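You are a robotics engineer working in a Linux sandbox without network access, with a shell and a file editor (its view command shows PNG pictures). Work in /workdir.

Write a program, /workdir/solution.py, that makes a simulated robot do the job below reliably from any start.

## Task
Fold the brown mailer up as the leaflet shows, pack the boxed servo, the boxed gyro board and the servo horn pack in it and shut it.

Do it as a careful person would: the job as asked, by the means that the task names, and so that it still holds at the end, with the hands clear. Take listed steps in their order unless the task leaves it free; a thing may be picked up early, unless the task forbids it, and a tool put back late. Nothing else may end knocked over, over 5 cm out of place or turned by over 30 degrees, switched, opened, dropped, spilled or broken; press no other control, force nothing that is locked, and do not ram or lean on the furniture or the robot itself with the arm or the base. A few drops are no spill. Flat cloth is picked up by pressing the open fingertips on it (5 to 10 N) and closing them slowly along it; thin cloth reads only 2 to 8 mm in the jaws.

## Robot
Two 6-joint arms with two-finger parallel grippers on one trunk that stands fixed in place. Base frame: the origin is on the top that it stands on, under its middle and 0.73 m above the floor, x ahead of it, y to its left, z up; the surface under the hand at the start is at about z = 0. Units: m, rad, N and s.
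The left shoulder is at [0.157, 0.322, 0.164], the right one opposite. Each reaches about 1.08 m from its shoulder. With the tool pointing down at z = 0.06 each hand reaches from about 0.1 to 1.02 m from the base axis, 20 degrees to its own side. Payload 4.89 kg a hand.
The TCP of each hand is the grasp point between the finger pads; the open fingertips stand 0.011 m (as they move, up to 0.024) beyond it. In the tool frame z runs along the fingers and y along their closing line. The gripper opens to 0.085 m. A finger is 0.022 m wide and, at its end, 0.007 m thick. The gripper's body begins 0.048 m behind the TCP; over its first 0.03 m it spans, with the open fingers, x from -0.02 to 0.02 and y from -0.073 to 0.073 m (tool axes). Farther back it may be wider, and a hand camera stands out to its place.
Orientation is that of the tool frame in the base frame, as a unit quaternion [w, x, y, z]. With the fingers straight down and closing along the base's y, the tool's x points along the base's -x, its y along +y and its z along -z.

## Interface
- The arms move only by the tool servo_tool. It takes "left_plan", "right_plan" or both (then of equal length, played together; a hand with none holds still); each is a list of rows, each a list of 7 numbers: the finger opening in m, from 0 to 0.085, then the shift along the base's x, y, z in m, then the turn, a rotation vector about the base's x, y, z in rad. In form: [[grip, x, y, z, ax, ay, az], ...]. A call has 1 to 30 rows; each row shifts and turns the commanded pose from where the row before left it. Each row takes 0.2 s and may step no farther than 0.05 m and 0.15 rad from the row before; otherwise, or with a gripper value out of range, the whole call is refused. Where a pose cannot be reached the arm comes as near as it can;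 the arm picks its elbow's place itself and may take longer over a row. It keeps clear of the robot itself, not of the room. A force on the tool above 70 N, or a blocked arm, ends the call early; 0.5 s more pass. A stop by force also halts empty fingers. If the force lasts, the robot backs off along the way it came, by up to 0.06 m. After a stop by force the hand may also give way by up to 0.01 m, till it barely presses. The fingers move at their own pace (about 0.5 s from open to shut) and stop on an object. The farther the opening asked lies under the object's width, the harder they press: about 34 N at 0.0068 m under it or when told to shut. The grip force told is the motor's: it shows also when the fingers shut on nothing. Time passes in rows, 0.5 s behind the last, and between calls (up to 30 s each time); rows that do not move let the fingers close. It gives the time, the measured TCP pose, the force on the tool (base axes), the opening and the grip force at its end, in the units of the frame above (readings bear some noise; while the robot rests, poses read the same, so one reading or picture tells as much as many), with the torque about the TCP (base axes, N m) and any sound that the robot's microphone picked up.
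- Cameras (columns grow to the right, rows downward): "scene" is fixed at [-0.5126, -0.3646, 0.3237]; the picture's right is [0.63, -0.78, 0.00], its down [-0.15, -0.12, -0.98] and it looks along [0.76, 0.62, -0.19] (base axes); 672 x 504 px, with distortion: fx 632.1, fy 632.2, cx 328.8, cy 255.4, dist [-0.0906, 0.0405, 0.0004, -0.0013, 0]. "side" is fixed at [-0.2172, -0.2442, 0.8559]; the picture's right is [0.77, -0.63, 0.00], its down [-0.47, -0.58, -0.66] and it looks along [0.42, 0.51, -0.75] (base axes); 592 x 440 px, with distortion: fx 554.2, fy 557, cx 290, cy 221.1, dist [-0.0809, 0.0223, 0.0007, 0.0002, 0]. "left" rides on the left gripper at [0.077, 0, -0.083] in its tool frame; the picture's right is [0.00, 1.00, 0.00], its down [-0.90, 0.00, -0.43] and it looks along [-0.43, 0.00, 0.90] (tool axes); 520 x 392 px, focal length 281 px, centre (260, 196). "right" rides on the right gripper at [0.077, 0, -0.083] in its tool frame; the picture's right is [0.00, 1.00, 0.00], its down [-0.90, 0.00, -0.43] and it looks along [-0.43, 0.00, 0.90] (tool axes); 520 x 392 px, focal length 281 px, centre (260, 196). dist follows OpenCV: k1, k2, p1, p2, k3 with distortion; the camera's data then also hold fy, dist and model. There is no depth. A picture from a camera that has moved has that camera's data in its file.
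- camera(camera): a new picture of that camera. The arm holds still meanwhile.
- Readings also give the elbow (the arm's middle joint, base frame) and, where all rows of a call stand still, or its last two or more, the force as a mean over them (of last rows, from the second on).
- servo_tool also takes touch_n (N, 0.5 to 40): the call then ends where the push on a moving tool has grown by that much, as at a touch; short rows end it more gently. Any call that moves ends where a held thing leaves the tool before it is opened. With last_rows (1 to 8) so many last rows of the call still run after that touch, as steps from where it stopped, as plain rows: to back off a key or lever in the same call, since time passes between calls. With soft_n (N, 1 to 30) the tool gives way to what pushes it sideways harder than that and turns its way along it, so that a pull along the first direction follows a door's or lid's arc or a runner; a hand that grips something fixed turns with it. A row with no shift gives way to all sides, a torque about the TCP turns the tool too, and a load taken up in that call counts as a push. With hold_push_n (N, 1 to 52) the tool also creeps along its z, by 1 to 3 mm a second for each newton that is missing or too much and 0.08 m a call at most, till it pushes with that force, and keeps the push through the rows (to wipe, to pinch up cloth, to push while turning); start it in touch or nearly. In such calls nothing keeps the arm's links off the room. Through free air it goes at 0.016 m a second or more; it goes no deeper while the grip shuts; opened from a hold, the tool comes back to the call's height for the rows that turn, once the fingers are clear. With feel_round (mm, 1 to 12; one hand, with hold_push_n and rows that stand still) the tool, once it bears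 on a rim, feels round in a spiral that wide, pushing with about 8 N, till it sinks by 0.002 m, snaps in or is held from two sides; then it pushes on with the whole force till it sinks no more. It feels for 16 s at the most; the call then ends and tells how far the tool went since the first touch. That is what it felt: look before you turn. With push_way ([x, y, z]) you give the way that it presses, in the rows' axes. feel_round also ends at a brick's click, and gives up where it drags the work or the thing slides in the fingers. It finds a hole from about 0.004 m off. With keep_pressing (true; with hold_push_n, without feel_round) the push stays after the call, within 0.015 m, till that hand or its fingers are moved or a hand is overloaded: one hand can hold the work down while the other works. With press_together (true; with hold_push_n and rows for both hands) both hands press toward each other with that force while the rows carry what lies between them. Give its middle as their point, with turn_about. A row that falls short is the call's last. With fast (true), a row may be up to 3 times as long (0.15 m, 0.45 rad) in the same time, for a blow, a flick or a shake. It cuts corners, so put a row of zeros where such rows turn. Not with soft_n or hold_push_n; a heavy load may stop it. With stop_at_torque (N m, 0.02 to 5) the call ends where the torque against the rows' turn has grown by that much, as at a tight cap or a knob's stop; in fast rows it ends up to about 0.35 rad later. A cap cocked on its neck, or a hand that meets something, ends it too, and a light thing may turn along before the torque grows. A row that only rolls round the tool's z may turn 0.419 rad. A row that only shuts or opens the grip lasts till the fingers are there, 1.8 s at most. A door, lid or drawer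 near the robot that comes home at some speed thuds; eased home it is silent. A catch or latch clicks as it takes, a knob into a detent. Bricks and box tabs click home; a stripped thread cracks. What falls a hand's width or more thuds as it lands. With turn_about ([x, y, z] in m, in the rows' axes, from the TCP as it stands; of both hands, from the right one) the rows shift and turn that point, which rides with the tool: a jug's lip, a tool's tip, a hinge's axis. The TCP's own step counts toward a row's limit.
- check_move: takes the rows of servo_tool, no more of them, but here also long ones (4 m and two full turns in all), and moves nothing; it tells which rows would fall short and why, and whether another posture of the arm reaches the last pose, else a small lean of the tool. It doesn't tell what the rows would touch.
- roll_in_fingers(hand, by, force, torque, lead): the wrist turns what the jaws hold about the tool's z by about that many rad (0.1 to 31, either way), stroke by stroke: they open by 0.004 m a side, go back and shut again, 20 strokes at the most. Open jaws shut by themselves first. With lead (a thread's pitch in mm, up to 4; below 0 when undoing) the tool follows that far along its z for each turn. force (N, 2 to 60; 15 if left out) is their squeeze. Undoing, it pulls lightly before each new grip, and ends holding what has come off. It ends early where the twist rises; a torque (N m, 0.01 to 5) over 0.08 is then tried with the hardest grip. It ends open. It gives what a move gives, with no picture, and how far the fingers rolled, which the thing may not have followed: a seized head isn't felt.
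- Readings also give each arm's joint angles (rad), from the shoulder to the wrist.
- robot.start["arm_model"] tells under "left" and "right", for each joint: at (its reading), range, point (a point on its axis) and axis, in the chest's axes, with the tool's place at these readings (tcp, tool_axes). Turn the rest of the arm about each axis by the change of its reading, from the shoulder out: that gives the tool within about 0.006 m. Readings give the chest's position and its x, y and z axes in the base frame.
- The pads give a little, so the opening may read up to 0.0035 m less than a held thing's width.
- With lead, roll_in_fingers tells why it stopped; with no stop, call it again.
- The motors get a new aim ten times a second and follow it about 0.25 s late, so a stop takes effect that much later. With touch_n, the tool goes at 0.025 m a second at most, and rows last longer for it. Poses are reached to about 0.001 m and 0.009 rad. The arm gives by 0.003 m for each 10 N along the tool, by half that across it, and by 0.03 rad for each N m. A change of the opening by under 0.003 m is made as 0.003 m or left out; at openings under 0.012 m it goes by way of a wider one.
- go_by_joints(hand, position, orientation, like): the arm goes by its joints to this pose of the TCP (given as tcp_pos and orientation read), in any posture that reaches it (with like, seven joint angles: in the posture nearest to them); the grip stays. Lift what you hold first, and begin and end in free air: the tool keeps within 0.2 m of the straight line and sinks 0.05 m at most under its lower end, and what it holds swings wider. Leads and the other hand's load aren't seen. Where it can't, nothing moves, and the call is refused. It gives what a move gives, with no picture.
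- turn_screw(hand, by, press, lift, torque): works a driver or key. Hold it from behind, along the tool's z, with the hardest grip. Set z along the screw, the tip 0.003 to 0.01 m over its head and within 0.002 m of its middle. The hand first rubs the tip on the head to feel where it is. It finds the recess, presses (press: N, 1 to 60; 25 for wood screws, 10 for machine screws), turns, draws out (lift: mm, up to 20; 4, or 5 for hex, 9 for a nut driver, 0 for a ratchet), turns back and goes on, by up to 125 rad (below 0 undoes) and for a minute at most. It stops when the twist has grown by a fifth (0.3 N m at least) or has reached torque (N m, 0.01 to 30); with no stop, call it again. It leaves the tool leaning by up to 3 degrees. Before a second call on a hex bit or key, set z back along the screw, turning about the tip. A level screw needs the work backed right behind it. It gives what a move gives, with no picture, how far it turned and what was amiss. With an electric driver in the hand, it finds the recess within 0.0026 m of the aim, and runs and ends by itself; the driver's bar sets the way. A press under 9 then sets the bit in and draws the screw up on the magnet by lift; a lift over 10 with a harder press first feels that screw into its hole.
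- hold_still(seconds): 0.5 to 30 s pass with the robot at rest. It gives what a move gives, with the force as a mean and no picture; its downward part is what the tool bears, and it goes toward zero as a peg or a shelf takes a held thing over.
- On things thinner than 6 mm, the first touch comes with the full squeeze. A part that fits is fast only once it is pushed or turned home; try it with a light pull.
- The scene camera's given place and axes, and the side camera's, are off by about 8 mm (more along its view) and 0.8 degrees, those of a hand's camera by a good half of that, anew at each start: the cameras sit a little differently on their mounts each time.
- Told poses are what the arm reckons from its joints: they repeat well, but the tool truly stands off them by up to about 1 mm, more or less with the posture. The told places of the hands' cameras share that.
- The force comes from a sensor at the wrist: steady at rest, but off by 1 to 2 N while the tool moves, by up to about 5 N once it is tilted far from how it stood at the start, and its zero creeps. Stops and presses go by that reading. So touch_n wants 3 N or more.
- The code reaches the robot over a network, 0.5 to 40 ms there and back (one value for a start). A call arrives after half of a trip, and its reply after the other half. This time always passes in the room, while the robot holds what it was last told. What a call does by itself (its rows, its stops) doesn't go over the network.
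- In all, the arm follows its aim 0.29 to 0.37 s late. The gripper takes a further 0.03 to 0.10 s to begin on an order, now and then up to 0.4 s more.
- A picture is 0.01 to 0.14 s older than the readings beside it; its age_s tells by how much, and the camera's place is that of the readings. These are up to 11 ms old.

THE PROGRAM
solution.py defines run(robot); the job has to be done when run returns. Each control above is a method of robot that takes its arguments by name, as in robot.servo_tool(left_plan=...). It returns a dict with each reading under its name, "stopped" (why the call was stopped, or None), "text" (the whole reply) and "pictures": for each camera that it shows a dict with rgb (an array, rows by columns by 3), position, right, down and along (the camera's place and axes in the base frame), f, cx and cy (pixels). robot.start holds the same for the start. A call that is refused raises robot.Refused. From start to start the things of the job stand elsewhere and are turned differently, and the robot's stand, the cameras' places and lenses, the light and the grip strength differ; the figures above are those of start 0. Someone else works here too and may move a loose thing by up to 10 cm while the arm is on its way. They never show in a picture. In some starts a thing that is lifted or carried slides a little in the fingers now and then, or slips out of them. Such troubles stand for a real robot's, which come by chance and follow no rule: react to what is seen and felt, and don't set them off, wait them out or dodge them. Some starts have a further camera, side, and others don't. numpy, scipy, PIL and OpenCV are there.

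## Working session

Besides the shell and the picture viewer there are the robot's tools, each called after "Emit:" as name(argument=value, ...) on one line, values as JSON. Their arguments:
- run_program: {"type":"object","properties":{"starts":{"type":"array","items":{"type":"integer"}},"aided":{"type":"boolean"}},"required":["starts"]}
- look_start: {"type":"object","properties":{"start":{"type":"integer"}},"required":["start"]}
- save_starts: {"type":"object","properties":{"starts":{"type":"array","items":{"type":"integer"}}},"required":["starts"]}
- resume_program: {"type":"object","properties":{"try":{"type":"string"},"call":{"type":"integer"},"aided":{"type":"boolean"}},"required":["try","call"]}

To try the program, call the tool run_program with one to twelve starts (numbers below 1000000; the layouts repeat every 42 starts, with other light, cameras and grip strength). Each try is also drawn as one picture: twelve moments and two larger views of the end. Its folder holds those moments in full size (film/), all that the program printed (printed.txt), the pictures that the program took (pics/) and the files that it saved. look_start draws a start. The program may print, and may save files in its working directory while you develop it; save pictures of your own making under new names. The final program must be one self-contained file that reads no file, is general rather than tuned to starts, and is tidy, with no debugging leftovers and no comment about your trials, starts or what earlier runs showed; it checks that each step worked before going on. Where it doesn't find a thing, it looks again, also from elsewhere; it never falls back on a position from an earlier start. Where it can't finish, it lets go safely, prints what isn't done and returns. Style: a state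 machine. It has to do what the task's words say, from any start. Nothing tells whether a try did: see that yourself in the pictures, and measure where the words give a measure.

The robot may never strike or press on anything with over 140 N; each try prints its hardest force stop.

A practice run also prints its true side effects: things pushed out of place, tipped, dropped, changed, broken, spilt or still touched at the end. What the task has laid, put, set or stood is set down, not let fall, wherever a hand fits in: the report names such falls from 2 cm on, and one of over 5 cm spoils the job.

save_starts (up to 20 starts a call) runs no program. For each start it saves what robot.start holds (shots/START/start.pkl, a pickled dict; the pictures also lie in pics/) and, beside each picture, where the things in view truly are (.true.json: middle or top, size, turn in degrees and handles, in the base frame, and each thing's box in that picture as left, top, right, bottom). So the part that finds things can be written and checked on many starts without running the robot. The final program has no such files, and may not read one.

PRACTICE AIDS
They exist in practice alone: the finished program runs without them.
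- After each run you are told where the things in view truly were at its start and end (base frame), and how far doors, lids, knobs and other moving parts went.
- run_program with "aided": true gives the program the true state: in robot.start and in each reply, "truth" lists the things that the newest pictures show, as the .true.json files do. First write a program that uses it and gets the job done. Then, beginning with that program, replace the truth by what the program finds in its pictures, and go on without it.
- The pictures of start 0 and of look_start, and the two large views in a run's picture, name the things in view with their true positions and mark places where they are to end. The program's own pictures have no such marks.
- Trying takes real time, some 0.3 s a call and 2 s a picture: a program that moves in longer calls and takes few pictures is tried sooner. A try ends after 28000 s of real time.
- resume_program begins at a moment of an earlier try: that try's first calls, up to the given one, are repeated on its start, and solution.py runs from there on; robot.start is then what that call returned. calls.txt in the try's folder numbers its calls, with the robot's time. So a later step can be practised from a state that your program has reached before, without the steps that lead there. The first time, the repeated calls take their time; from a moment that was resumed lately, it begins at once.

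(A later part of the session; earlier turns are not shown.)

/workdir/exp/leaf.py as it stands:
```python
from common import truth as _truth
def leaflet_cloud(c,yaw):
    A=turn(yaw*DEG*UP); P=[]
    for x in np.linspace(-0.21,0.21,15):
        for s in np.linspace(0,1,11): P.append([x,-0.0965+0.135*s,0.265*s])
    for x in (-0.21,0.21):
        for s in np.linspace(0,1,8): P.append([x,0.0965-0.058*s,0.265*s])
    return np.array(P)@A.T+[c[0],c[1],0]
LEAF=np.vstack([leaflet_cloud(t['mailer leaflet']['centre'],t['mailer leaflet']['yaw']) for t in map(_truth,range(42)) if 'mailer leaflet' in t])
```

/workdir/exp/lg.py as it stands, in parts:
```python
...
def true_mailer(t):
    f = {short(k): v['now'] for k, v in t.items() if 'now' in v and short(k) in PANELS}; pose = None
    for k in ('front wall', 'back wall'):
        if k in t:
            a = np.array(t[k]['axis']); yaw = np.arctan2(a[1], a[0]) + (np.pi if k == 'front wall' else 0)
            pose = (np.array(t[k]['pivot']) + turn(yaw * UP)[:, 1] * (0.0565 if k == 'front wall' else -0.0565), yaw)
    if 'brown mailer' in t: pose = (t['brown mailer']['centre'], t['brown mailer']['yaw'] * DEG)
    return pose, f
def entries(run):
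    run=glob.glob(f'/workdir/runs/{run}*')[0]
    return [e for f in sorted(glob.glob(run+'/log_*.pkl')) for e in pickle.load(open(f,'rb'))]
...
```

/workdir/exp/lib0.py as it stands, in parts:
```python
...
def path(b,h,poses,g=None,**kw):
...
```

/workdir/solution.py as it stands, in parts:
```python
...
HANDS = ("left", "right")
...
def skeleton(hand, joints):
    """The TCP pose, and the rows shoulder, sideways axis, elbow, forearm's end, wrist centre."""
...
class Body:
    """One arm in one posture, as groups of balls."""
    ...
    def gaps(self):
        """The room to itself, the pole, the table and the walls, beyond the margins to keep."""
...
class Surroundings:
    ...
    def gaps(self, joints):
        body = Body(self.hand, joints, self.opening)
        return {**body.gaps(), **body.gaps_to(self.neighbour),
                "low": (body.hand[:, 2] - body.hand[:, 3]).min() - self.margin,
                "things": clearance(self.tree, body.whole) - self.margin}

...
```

View /workdir/runs/053_start0/film.png

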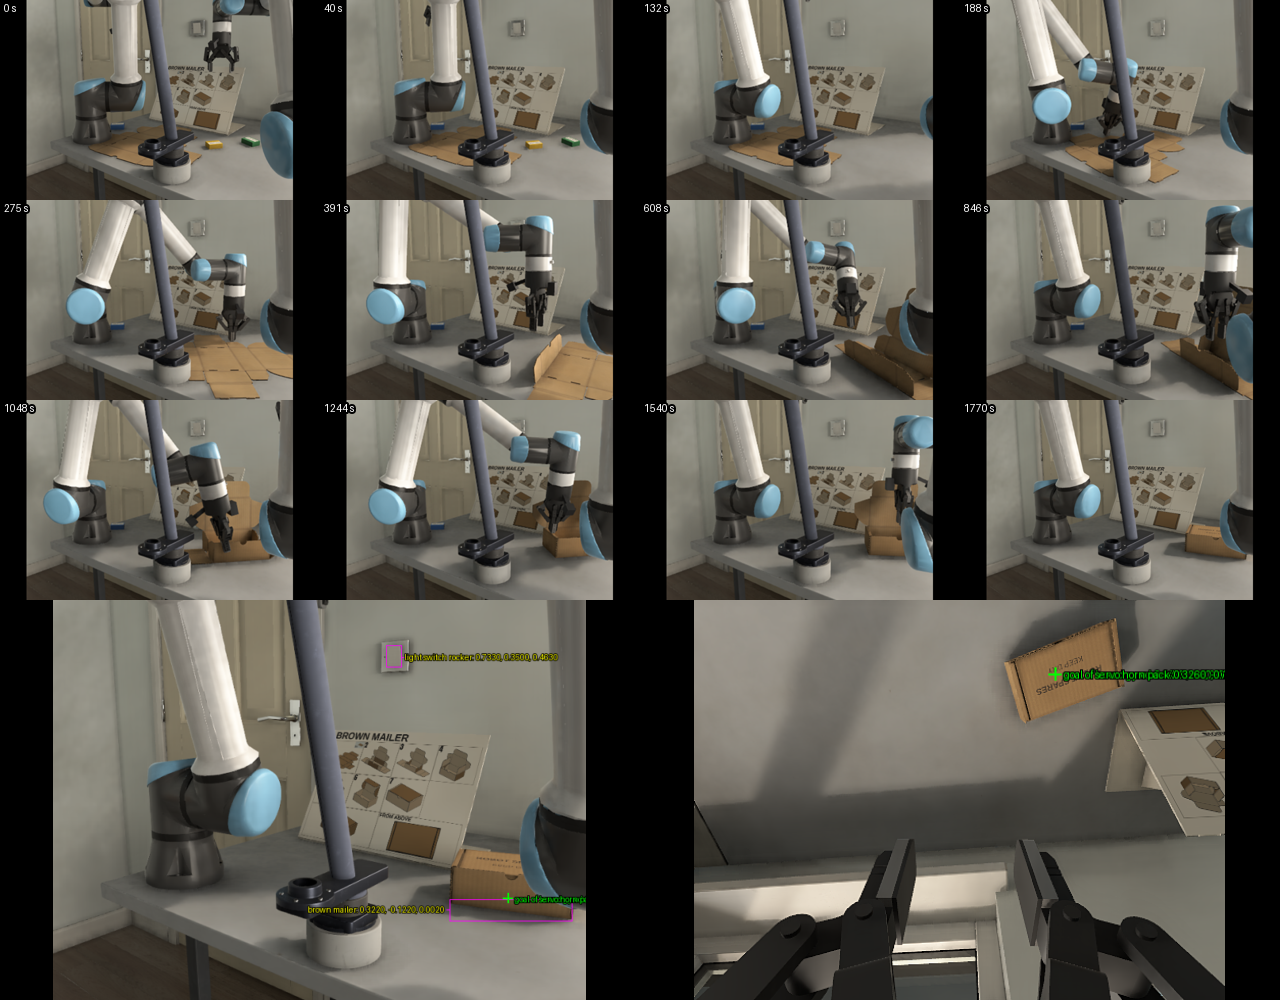

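```bash
cd /workdir && grep -v "^    CHEAT" runs/053_start0/printed.txt | cut -c1-170 | head -120
```

```text
== #0 t=0 cpu=0 14:58:22 search
    survey (0.103,0.221,274.0) err -0.7,-0.3,0.2  
    table [-0.05 -0.92  0.67  0.53] obstacles 6405 [ 0.4  -0.38  0.    0.74  0.47  0.27] {' pack': (1, -2), 'board': (2, -1), 'servo': (2, 0)}
== #29 t=48 cpu=30 15:00:03 place_blank
    parked  pack (0.480,-0.360,139.3) #40
    parked board (0.520,-0.600,62.6) #52
    push right [-147.   98.] -> [-27. 125.]
    predicted (0.096,0.136,256.9) station (0.240,-0.160,180.0)
    look (0.093,0.138,259.0) err -0.3,0.2,-0.5  
== #62 t=168 cpu=79 15:03:10 place_blank
    push left [-140.   88.] -> [-23. 113.]
    predicted (0.064,0.058,241.3) station (0.240,-0.160,180.0)
    look (0.058,0.051,245.0) err 0.2,-0.1,0.1  
== #73 t=204 cpu=82 15:03:51 place_blank
    push left [ -75. -118.] -> [-47.  -2.]
    predicted (0.137,-0.032,238.2) station (0.240,-0.160,180.0)
    look (0.146,-0.016,237.0) err -0.2,-0.2,-0.4  
== #82 t=229 cpu=86 15:04:24 place_blank
    push right [-204.  -52.] -> [-204.   67.]
    glance (0.146,-0.016,237.0) err -1.4,-1.4,-0.6  
    predicted (0.173,-0.039,213.8) station (0.240,-0.160,180.0)
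    look (0.176,-0.051,217.0) err -1.0,-1.5,-0.3  
== #93 t=260 cpu=89 15:04:51 place_blank
    push left [-151.   88.] -> [-49. 155.]
    glance (0.176,-0.051,217.0) err -1.9,-2.4,-0.5  
    predicted (0.141,-0.092,192.6) station (0.240,-0.160,180.0)
    look (0.131,-0.086,201.0) err -1.2,-1.0,-0.3  
== #104 t=293 cpu=90 15:05:16 place_blank
    push right [ -30. -130.] -> [-104.  -32.]
    predicted (0.184,-0.147,178.2) station (0.240,-0.160,180.0)
    look (0.168,-0.155,186.0) err -1.1,0.1,-0.1  
== #115 t=325 cpu=92 15:05:42 raise_front
    fit l0 hold 2 room 14 #122
    glance (0.168,-0.155,186.0) err -1.6,-2.0,0.1  
    look (0.169,-0.157,187.0) err -0.0,0.3,0.1  
== #143 t=418 cpu=95 15:06:48 raise_back
    glance (0.169,-0.157,187.0) err 0.9,-2.5,0.0  
    carried to (0.160,-0.160,225.0) #151
    fit r2 hold 0 room 9 #158
    look (0.159,-0.159,223.0) err -0.3,-2.4,0.3  back=44(42)
== #179 t=532 cpu=100 15:08:17 raise_back
    glance (0.159,-0.159,223.0) err 2.4,-1.4,0.5  
    carried to (0.160,-0.160,240.0) #186
    glance (0.161,-0.159,240.0) err -2.2,2.8,0.7  
    fit r2 hold 0 room 14 #193
    look (0.162,-0.157,240.0) err -0.1,-0.9,0.1  back=70(65) lid=1(7)
== #211 t=625 cpu=103 15:09:29 press_back
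    glance (0.162,-0.157,240.0) err -2.9,-1.8,0.2  
    carried to (0.200,-0.160,240.0) #220
    glance (0.198,-0.163,240.0) err -3.6,3.4,0.9  
    fit r0 hold 0 room 13 #226
    look (0.198,-0.161,240.0) err -1.2,-0.7,-0.3  back=85(90) LBE=-11(2) lid=0(7) RBE=-11(1)
== #243 t=718 cpu=107 15:10:40 fold_ear left back
    fit l3 hold 2 room 1 #249
    glance (0.197,-0.161,239.0) err -3.4,0.3,1.1  
    look (0.197,-0.161,239.0) err -0.5,-6.2,-0.9  back=77(85) front=90(83) LBE=92(97) lid=0(7)
== #263 t=777 cpu=110 15:11:50 fold_ear left front
    fit l0 hold 2 room 3 #263
    glance (0.197,-0.161,239.0) err -3.6,-1.9,0.4  
    look (0.197,-0.161,239.0) err -0.4,-1.0,0.6  LFE=92(96) lid=0(7)
== #276 t=815 cpu=112 15:12:42 fold_ear right back
    carried to (0.240,-0.080,315.0) #286
    fit r1 hold 0 room 14 #292
    glance (0.241,-0.080,315.0) err 0.5,2.8,-0.9  
    look (0.241,-0.080,315.0) err -1.8,0.8,-0.3  back=74(77) lid=-0(7) RBE=95(97)
== #307 t=920 cpu=139 15:14:50 fold_ear right front
    fit r3 hold 0 room 7 #307
    look (0.241,-0.080,315.0) err -1.5,0.7,-0.3  lid=-0(7)
== #321 t=962 cpu=141 15:15:45 lift_side right
    fit r0 hold 0 room 14 #321
    look (0.241,-0.080,315.0) err -3.7,0.9,-0.3  lid=-0(7)
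== #338 t=1018 cpu=143 15:16:52 right_back right
    fit r0 hold 0 room 14 #338
    glance (0.241,-0.080,315.0) err -3.7,0.9,-0.3  
    look (0.241,-0.080,315.0) err -4.6,-0.3,-0.2  back=83(91) lid=1(7)
== #352 t=1050 cpu=144 15:17:34 roll_side right
    fit r0 hold 0 room 14 #352
    #366 t=1080.4 ['heard: click, click']
    look (0.241,-0.080,315.0) err -7.3,-3.0,-0.8  lid=0(7) RI=97(90) RT=83(90)
== #375 t=1099 cpu=146 15:18:57 lift_side left
    carried to (0.320,-0.120,315.0) #387
    fit l0 hold 0 room 8 #391
    look (0.319,-0.122,315.0) err -7.5,4.6,1.4  lid=0(7)
== #410 t=1208 cpu=158 15:21:06 roll_side left
    fit l1 hold 0 room 14 #410
    #423 t=1235.0 ['heard: click, click']
    look (0.319,-0.122,315.0) err -2.6,-2.7,-3.0  lid=0(7)
== #431 t=1250 cpu=159 15:22:09 pack servo horn pack
    fit r0 hold None room 14 #433
    glance (0.319,-0.122,315.0) err -2.0,0.4,-0.5  
    look (0.320,-0.122,315.0) err -1.5,2.9,-0.9  lid=0(7)
== #449 t=1294 cpu=160 15:22:41 pack boxed gyro board
    fit r0 hold None room 14 #449
    glance (0.320,-0.122,315.0) err -2.5,-0.7,-0.3  
    look (0.319,-0.122,315.0) err -0.8,3.3,-0.7  lid=0(7)
== #465 t=1339 cpu=162 15:23:16 pack boxed servo
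    #473 t=1362.5 ['stopped in row 8 (left hand): the held thing left the tool; the commanded pose is now the measured one']
  the boxed servo has slipped out
    look (0.319,-0.122,315.0) err -1.3,5.2,-0.7  lid=0(7)
== #476 t=1370 cpu=164 15:23:38 pack boxed servo
    fit r0 hold None room 14 #476
  the boxed servo has been moved
    look (0.319,-0.122,315.0) err -1.4,4.7,-0.5  lid=0(7)
== #486 t=1399 cpu=166 15:23:57 pack boxed servo
    fit r0 hold None room 14 #486
    glance (0.319,-0.122,315.0) err -2.3,0.6,-0.3  
    look (0.319,-0.122,315.0) err -1.1,3.2,-0.8  lid=0(7)
== #501 t=1438 cpu=169 15:24:23 fold_wing right
    carried to (0.320,-0.120,300.0) #508
    glance (0.320,-0.121,300.0) err -1.1,3.8,1.4  
    fit r0 hold 0 room 14 #514
    #518 t=1484.8 ['stopped in row 23 (right hand): the held thing left the tool; the commanded pose is now the measured one']
    look (0.319,-0.121,300.0) err -5.5,-1.4,-2.5  lid=1(7)
== #529 t=1517 cpu=173 15:25:57 fold_wing left
    carried to (0.320,-0.200,300.0) #540
    fit l0 hold 2 room 12 #544
    look (0.319,-0.202,300.0) err -1.6,-0.4,0.0  lid=1(7) RW=89(91)
== #559 t=1598 cpu=182 15:27:39 bend_flap
    carried to (0.320,-0.120,285.0) #569
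    glance (0.320,-0.121,285.0) err -1.3,2.2,0.9  
```

```bash
cd /workdir && grep -v "^    CHEAT" runs/053_start23/printed.txt | cut -c1-170 | head -52; cat exp/lg.py
```

```text
== #0 t=0 cpu=0 14:58:24 search
    survey (0.271,-0.088,123.0) err -0.3,1.8,0.3  
    table [-0.05 -0.53  0.47  0.8 ] obstacles 268 [-0.17 -0.28  0.   -0.08 -0.1   0.06] {' pack': (4, 2), 'board': (2, 2), 'servo': (1, 0)}
== #28 t=43 cpu=85 15:01:32 raise_front
    fit l1 hold 5 room 14 #35
    glance (0.271,-0.088,123.0) err 3.7,-1.9,0.2  
    look (0.271,-0.088,123.0) err -0.1,2.8,0.0  
== #54 t=151 cpu=89 15:03:24 raise_back
  the boxed gyro board has been moved
    look (0.271,-0.088,123.0) err 4.0,-0.6,0.1  
== #60 t=191 cpu=121 15:04:35 raise_back
    parked servo (0.400,-0.440,49.4) #71
  the boxed gyro board has been moved
    look (0.271,-0.088,123.0) err 0.0,-2.9,0.0  
== #80 t=268 cpu=147 15:05:46 raise_back
    parked board (0.320,0.560,85.9) #92
    glance (0.271,-0.088,123.0) err 1.4,3.0,0.2  
    carried to (0.280,0.000,195.0) #100
    glance (0.282,0.000,195.0) err -1.0,-4.3,-0.4  
    fit r0 hold 2 room 10 #106
    look (0.282,0.003,194.0) err 1.9,1.0,-0.5  
== #124 t=414 cpu=169 15:07:55 raise_back
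    fit r0 hold 2 room 14 #124
    glance (0.282,0.003,194.0) err -0.6,2.8,-0.4  
    look (0.282,0.003,193.0) err 1.2,0.7,0.3  
== #140 t=471 cpu=170 15:08:54 press_back
    fit r0 hold 2 room 14 #140
    glance (0.282,0.003,193.0) err -5.3,1.7,0.6  
    look (0.282,0.006,192.0) err 1.3,1.0,0.3  
== #156 t=524 cpu=172 15:09:52 fold_ear left back
    glance (0.282,0.006,192.0) err 0.4,2.5,0.6  
    carried to (0.240,0.000,195.0) #167
    glance (0.240,0.000,195.0) err 2.6,0.6,-0.1  
    fit l3 hold 2 room 11 #173
    glance (0.241,-0.001,195.0) err 3.3,-0.6,-0.1  
    look (0.241,0.000,195.0) err -3.3,11.0,2.6  back=78(85) front=90(84) LBE=93(97) RBE=-9(-12)
== #187 t=612 cpu=178 15:11:20 fold_ear left front
    fit l0 hold 2 room 14 #187
    look (0.241,-0.001,195.0) err -3.8,-0.6,-0.5  
== #201 t=655 cpu=180 15:12:17 fold_ear right back
    carried to (0.360,0.080,195.0) #212
    fit r3 hold 0 room 14 #216
    glance (0.360,0.080,195.0) err 2.3,-0.8,-0.3  
    look (0.360,0.080,195.0) err -0.6,3.3,-0.3  RBE=90(97)
== #232 t=766 cpu=202 15:14:23 fold_ear right front
    fit r0 hold 0 room 14 #232
    glance (0.360,0.080,195.0) err 1.4,-2.2,-0.1  
    look (0.360,0.080,195.0) err 0.9,0.1,-0.5  
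== #247 t=811 cpu=204 15:15:22 lift_side left
    parked  pack (0.280,0.680,152.4) #263
    glance (0.360,0.080,195.0) err -0.3,-1.9,1.0  
    carried to (0.240,0.080,210.0) #271
import pickle,sys,time,glob
sys.path[:0]=['/workdir','/workdir/exp']
from solution import *
np.set_printoptions(suppress=True, legacy='1.25', precision=4)
def short(n): return n.replace('front wall','front').replace('back wall','back').replace('tuck flap','flap').replace('outer wall','outer').replace('inner wall','inner').replace('wall top','top').replace('lid wing','wing')
def abbr(n): return ''.join(w[0] for w in n.split()).upper() if ' ' in n else n
def ps(m): return f'({m.centre[0]:.3f},{m.centre[1]:.3f},{m.yaw/DEG%360:.1f})'
def true_mailer(t):
    f = {short(k): v['now'] for k, v in t.items() if 'now' in v and short(k) in PANELS}; pose = None
    for k in ('front wall', 'back wall'):
        if k in t:
            a = np.array(t[k]['axis']); yaw = np.arctan2(a[1], a[0]) + (np.pi if k == 'front wall' else 0)
            pose = (np.array(t[k]['pivot']) + turn(yaw * UP)[:, 1] * (0.0565 if k == 'front wall' else -0.0565), yaw)
    if 'brown mailer' in t: pose = (t['brown mailer']['centre'], t['brown mailer']['yaw'] * DEG)
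    return pose, f
def entries(run):
    run=glob.glob(f'/workdir/runs/{run}*')[0]
    return [e for f in sorted(glob.glob(run+'/log_*.pkl')) for e in pickle.load(open(f,'rb'))]
def pic_of(e):
    shapes=np.vstack([Body(h,e['joints'][h],e['opening'][h]).whole for h in HANDS]+[POLE])
    p=Picture(e['hand'],e['data']|{'rgb':cv2.imdecode(e['png'],1)},shapes); p.entry=e; p.mount(e['mounts'][e['hand']])
    if e['greys']: p.balance(e['greys'][e['hand']])
    return p
def sheet(ims,cols,name='tmp',scale=1):
    ims=[cv2.resize(i,None,fx=scale,fy=scale,interpolation=cv2.INTER_AREA) if scale!=1 else i for i in ims]
    ims=[np.dstack([i]*3) if i.ndim==2 else i for i in ims]
    ims+= [ims[0]*0]*(-len(ims)%cols)
    cv2.imwrite(f'/workdir/v/{name}.jpg',np.vstack([np.hstack(ims[k:k+cols]) for k in range(0,len(ims),cols)])[:,:,::-1])
def label(im,t): im=im.copy(); cv2.putText(im,str(t),(4,16),0,0.55,(255,255,0),2); return im
if __name__=='__main__':
    run,a,b=sys.argv[1],int(sys.argv[2]),int(sys.argv[3]); E=[e for e in entries(run) if a<=e['n']<=b]
    if 'pics' in sys.argv:
        E=[e for e in E if 'all' in sys.argv or e['tag']!='extra']; sheet([label(cv2.imdecode(e['png'],1),f"{e['n']} {e['hand'][0]} {e['tag']}") for e in E],3 if len(E)<10 else 4,'tmp',1 if len(E)<10 else 0.8)
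    else:
        for e in E:
            if e['tag']!='extra':
                pose,f=true_mailer(e['truth']); print(e['n'],e['state'],e['tag'],pose and ps(Mailer(*pose)),' '.join(f'{abbr(k)}={v:.0f}' for k,v in sorted(f.items()) if abs(v)>7 or k=='lid'))
```

```bash
cd /workdir && python3 exp/lg.py 053_start23 270 440 && python3 exp/lg.py 053_start23 290 416 pics all
```

```text
275 ('lift_side', 'left') glance (0.241,0.081,210.0) back=75 front=85 LFE=93 lid=-0 RBE=90 RFE=94
279 ('lift_side', 'left') glance (0.241,0.083,210.0) back=74 front=90 LFE=93 RBE=90 RFE=94
290 ('lift_side', 'left') look (0.241,0.083,210.0) back=75 front=90 LBE=93 LFE=93 lid=-0 RBE=90 RFE=94
297 ('right_back', 'left') glance (0.241,0.083,210.0) back=75 front=90 LFE=93 lid=-0 RBE=90 RFE=94
304 ('right_back', 'left') look (0.241,0.083,210.0) back=84 front=90 LBE=93 LFE=93 lid=1 RBE=90 RFE=94
311 ('roll_side', 'left') glance (0.241,0.083,210.0) back=80 front=90 LFE=93 lid=1 RBE=90 RFE=94
347 ('roll_side', 'left') look (0.241,0.083,210.0) back=81 front=90 LFE=90 LI=67 lid=0 RBE=90 RFE=94
349 ('roll_side', 'left') glance (0.241,0.083,210.0) front=90 LBE=90 LFE=90 LI=67 LO=51 LT=43 RBE=90 RFE=94
383 ('roll_side', 'left') look (0.241,0.083,210.0) back=74 front=90 LBE=97 LFE=102 lid=0 RBE=90 RFE=93
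385 ('roll_side', 'left') glance (0.241,0.083,210.0) front=90 LBE=97 LFE=102 LI=74 LO=20 LT=104 RBE=90 RFE=93
402 ('roll_side', 'left') look (0.241,0.083,210.0) back=74 front=90 LBE=94 LFE=94 lid=0 RBE=90 RFE=93
409 ('lift_side', 'right') glance (0.241,0.083,210.0) back=74 front=85 LBE=94 LFE=94 LI=40 LO=26 lid=0 RBE=90 RFE=93
416 ('lift_side', 'right') glance (0.319,0.120,225.0) back=73 front=85 LBE=94 LFE=94 LI=40 LO=26 LT=64 lid=0 RFE=93
421 ('lift_side', 'right') glance (0.319,0.120,225.0) back=73 front=90 LBE=94 LFE=94 LI=40 LO=26 LT=64 RFE=93
432 ('lift_side', 'right') look (0.319,0.120,225.0) back=73 front=90 LBE=94 LFE=94 LI=40 LO=26 LT=63 lid=-0 RBE=90 RFE=93
439 ('roll_side', 'right') glance (0.319,0.120,225.0) back=73 front=90 LBE=94 LFE=94 LI=40 LO=26 LT=63 RFE=93
```

View /workdir/v/tmp.jpg

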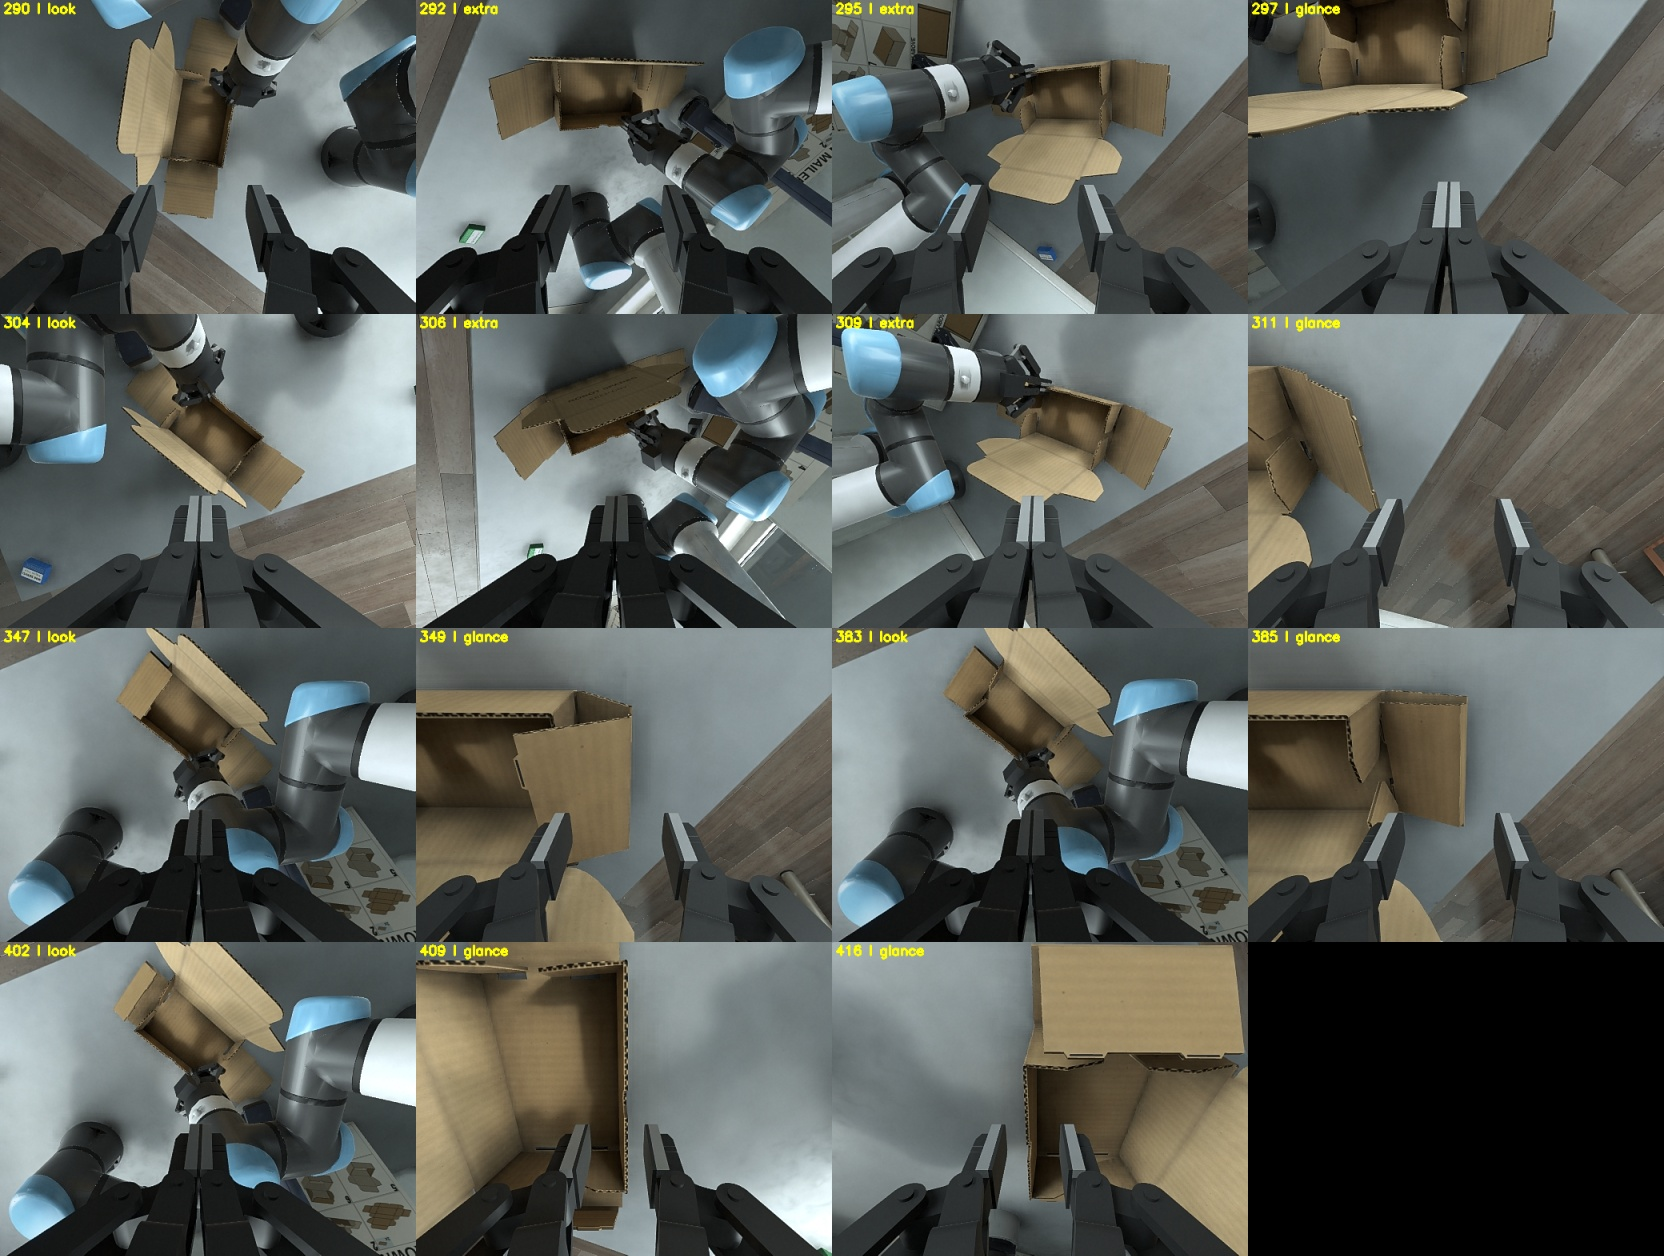

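```bash
cd /workdir && cat > exp/bk.py <<'E'
import sys; sys.path[:0]=['/workdir','/workdir/exp']
from lg import *
for run in sys.argv[2:]:
    print(run); last=None; out=[]
    for e in entries(run):
        pose,f=true_mailer(e['truth'])
        v=[f.get(k) for k in sys.argv[1].split(',')]
        if v[0] is not None and abs(v[0])>3:
            if e['state']!=last: out.append('| '+' '.join(e['state'])+':'); last=e['state']
            out.append('/'.join('-' if x is None else f'{x:.0f}' for x in v))
    print(' '.join(out))
E
python3 exp/bk.py back,front 053_start0 053_start23 053_start6; python3 exp/leaf.py 2>/dev/null | head; cat exp/x1.py exp/x2.py; ls v | head -50
```

```text
053_start0
| raise_back: 44/83 44/- 44/83 44/83 42/83 42/83 70/83 70/83 70/83 | press_back: 70/83 66/83 66/- 85/83 85/83 85/83 | fold_ear left back: 85/83 82/90 77/90 77/90 77/90 | fold_ear left front: 77/90 77/90 77/90 77/90 | fold_ear right back: 77/83 75/83 74/90 74/90 74/90 74/90 | fold_ear right front: 74/90 75/90 75/90 75/90 | lift_side right: 75/90 76/90 76/90 76/90 | right_back right: 76/90 85/90 84/90 83/90 | roll_side right: 82/90 88/90 | lift_side left: 88/90 88/90 88/90 88/90 88/90 88/90 | roll_side left: 88/90 89/90 | pack servo horn pack: 89/90 89/90 | pack boxed gyro board: 89/90 | pack boxed servo: 89/90 | fold_wing right: 90/90 90/90 91/90 91/90 91/90 | fold_wing left: 90/90 90/90 91/90 91/90 91/90 | bend_flap: 91/90 90/90 89/90 89/90 89/90 | shut_lid: 89/90 89/90 91/90 91/90 91/90
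053_start23
| raise_back: 44/84 44/84 44/84 44/84 70/84 70/84 70/84 | press_back: 70/- 85/84 85/84 85/84 | fold_ear left back: 85/84 81/84 78/90 78/90 78/90 78/90 | fold_ear left front: 77/90 77/90 77/90 77/90 | fold_ear right back: 77/84 76/84 75/90 74/90 74/90 74/90 | fold_ear right front: 74/90 75/90 75/90 75/90 | lift_side left: 75/85 75/85 75/85 74/90 75/90 75/90 75/90 | right_back left: 75/90 84/90 83/90 81/90 | roll_side left: 80/90 81/90 74/90 74/90 | lift_side right: 74/85 73/85 73/90 73/90 73/90 73/90 | roll_side right: 73/90 81/90
053_start6
| raise_back: 44/85 44/85 44/85 44/85 70/85 70/84 70/84 | press_back: 70/84 85/84 85/84 85/84 | fold_ear right back: 84/84 81/85 79/90 74/90 74/90 75/90 | fold_ear right front: 75/90 75/85 75/- 75/85 | fold_ear left back: 75/85 75/85 74/90 76/90 76/90 76/90 | fold_ear left front: 76/90 76/90 76/90 76/90 | lift_side right: 76/85 76/90 76/90 76/90 76/90 | right_back right: 76/90 85/90 84/90 84/90 | roll_side right: 84/90 88/90 | lift_side left: 88/90 88/90 88/90 88/90 88/90 88/90 | roll_side left: 88/90 89/90 | pack servo horn pack: 89/90 | pack boxed gyro board: 89/90 | pack boxed servo: 89/90 89/- | fold_wing right: 89/90 90/90 90/90 90/90 90/90 | fold_wing left: 90/90 90/90 90/90 90/90 90/90 | bend_flap: 90/90 90/90 89/90 89/90 89/90 | shut_lid: 89/90 91/89 91/89
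def rep(job, h, tag=''):
    a = job.arms; m = job.scene.mailer
    print(' ', tag, h[0], 'tip', np.round(m.local(a.tip(h)), 1), 'F', np.round(a.force(h) @ m.axes, 1), 'Fo', np.round(a.force(other(h)) @ m.axes, 1), 'w', a.reading[h + '_opening'], notes(a.reading) or '')
def see(job, hands=HANDS):
    job.t = {}
    for h in hands: job.eyes.take(h)
    pose, f = true_mailer(job.t); print('   SEE', pose and ps(Mailer(*pose)), ' '.join(f'{abbr(k)}={v:.0f}' for k, v in sorted(f.items()) if abs(v) > 1.5))
    return pose, f
def run(robot):
    job = DevJob(robot); job.resume('/workdir/runs/047_start0/state_0209.pkl'); a = job.arms; h = 'right'; a.grip['left'] = 0.0
    f = job.folds; st = back_strokes(f, 132)[2]
    job.holder, job.hold = 'left', side_holds(f)[2]
    job.approach(h, st); job.play(h, st.parts['fold'], 0.008); see(job, ('left',))
    a.wait(6); job.play(h, st.parts['back']); job.leave(h, st); job.folds.update(see(job)[1])
    fit = job.prepare(Operation(back_press_strokes(job.folds), side_holds(job.folds))); h, st = fit.hand, fit.stroke
    job.approach(h, st); keys = st.parts['fold']; rep(job, h, 'come'); see(job)
    for k in range(0, len(keys), 2):
        job.play(h, keys[k:k + 2], 0.006); rep(job, h, round(keys[k:k + 2][-1][2]['back'])); see(job, (other(h),))
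    a.wait(6); job.play(h, st.parts['back']); job.leave(h, st); see(job)
A.png
A_s.jpg
B.png
B_s.jpg
a.png
layouts.png
leaf.png
leaf_s.jpg
plans.png
scene_all.png
side_all.png
tmp.jpg
```

View /workdir/v/leaf_s.jpg

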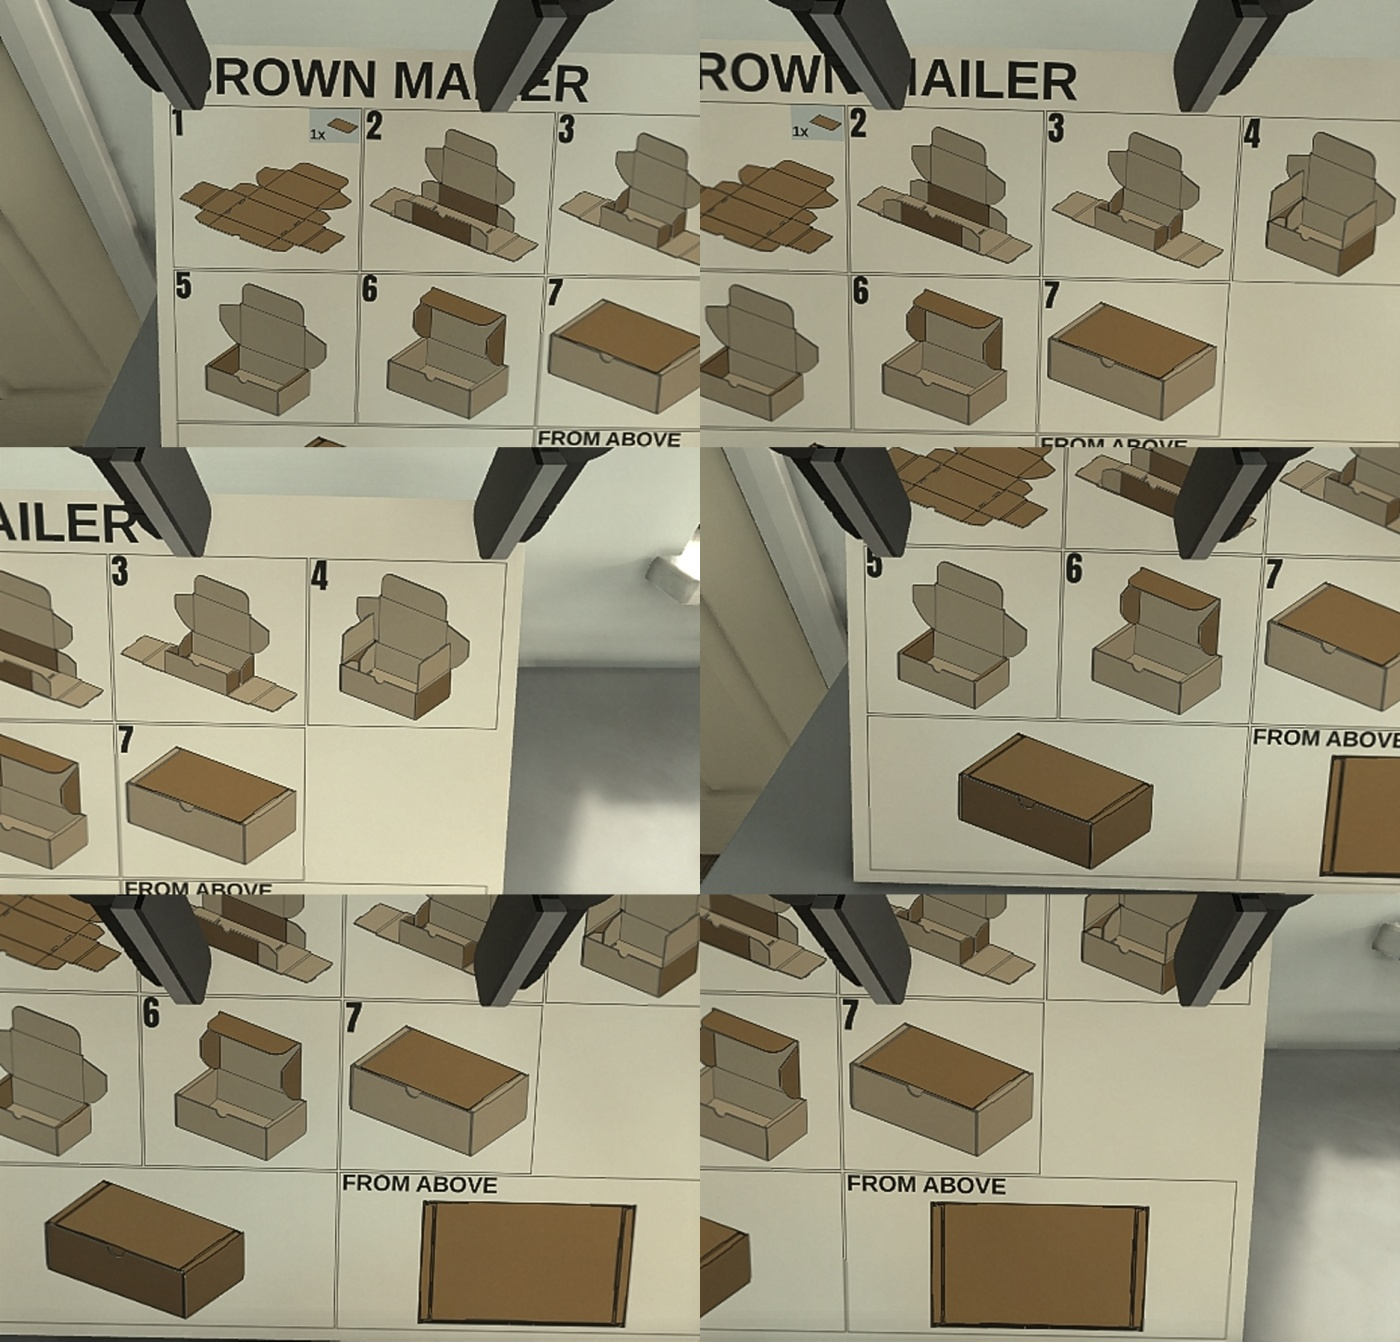

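```bash
cd /workdir && cat > /tmp/r.py <<'E'
import sys; sys.path[:0]=['/workdir','/workdir/exp']
from solution import *
np.set_printoptions(precision=2,suppress=True)
for q in ([-0.1,-0.3,1.25,0.95,np.pi/2,0],[1.45,-0.6,1.3,0.7,np.pi/2,0],[1.45,-0.55,1.45,0.9,np.pi/2,0],[1.45,-0.6,1.15,0.55,np.pi/2,0],[1.2,-0.6,1.3,0.7,np.pi/2,0]):
    q=np.array(q)
    for h in HANDS:
        b=Body(h,q,0.085); print(h,skeleton(h,q)[0][0],skeleton(h,q)[0][1][:,2],{k:round(v,3) for k,v in b.gaps().items()},b.whole[:,:3].min(0),b.whole[:,:3].max(0))
E
python3 /tmp/r.py
```

```text
left [0.37 0.32 0.56] [ 0. -0. -1.] {'joints': 0.148, 'outreach': 0.183, 'itself': 0.093, 'pole': 0.176, 'table': 0.494, 'room': 0.212} [-0.06  0.25  0.06] [0.41 0.45 0.82]
right [ 0.37 -0.32  0.56] [ 0.  0. -1.] {'joints': 0.148, 'outreach': 0.183, 'itself': 0.093, 'pole': 0.176, 'table': 0.494, 'room': 0.212} [-0.06 -0.45  0.06] [ 0.41 -0.25  0.82]
left [-0.06  0.29  0.57] [-0. -0. -1.] {'joints': 0.132, 'outreach': 0.003, 'itself': 0.081, 'pole': 0.207, 'table': 0.439, 'room': 0.089} [-0.13  0.25  0.06] [0.07 0.66 0.83]
right [-0.06 -0.29  0.57] [-0.  0. -1.] {'joints': 0.132, 'outreach': 0.003, 'itself': 0.081, 'pole': 0.207, 'table': 0.439, 'room': 0.159} [-0.13 -0.66  0.06] [ 0.07 -0.25  0.83]
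left [-0.05  0.22  0.53] [-0. -0. -1.] {'joints': 0.14, 'outreach': 0.075, 'itself': 0.093, 'pole': 0.138, 'table': 0.45, 'room': 0.107} [-0.12  0.18  0.06] [0.08 0.64 0.79]
right [-0.05 -0.22  0.53] [-0.  0. -1.] {'joints': 0.14, 'outreach': 0.075, 'itself': 0.093, 'pole': 0.138, 'table': 0.45, 'room': 0.161} [-0.12 -0.64  0.06] [ 0.08 -0.18  0.79]
left [-0.07  0.34  0.61] [-0. -0. -1.] {'joints': 0.132, 'outreach': -0.045, 'itself': 0.069, 'pole': 0.254, 'table': 0.439, 'room': 0.089} [-0.13  0.3   0.06] [0.07 0.66 0.87]
right [-0.07 -0.34  0.61] [-0.  0. -1.] {'joints': 0.132, 'outreach': -0.045, 'itself': 0.069, 'pole': 0.254, 'table': 0.439, 'room': 0.159} [-0.13 -0.66  0.06] [ 0.07 -0.3   0.87]
left [-0.02  0.27  0.57] [-0. -0. -1.] {'joints': 0.132, 'outreach': 0.003, 'itself': 0.081, 'pole': 0.196, 'table': 0.439, 'room': 0.11} [-0.16  0.22  0.06] [0.08 0.64 0.83]
right [-0.02 -0.27  0.57] [-0.  0. -1.] {'joints': 0.132, 'outreach': 0.003, 'itself': 0.081, 'pole': 0.196, 'table': 0.439, 'room': 0.11} [-0.16 -0.64  0.06] [ 0.08 -0.22  0.83]
```

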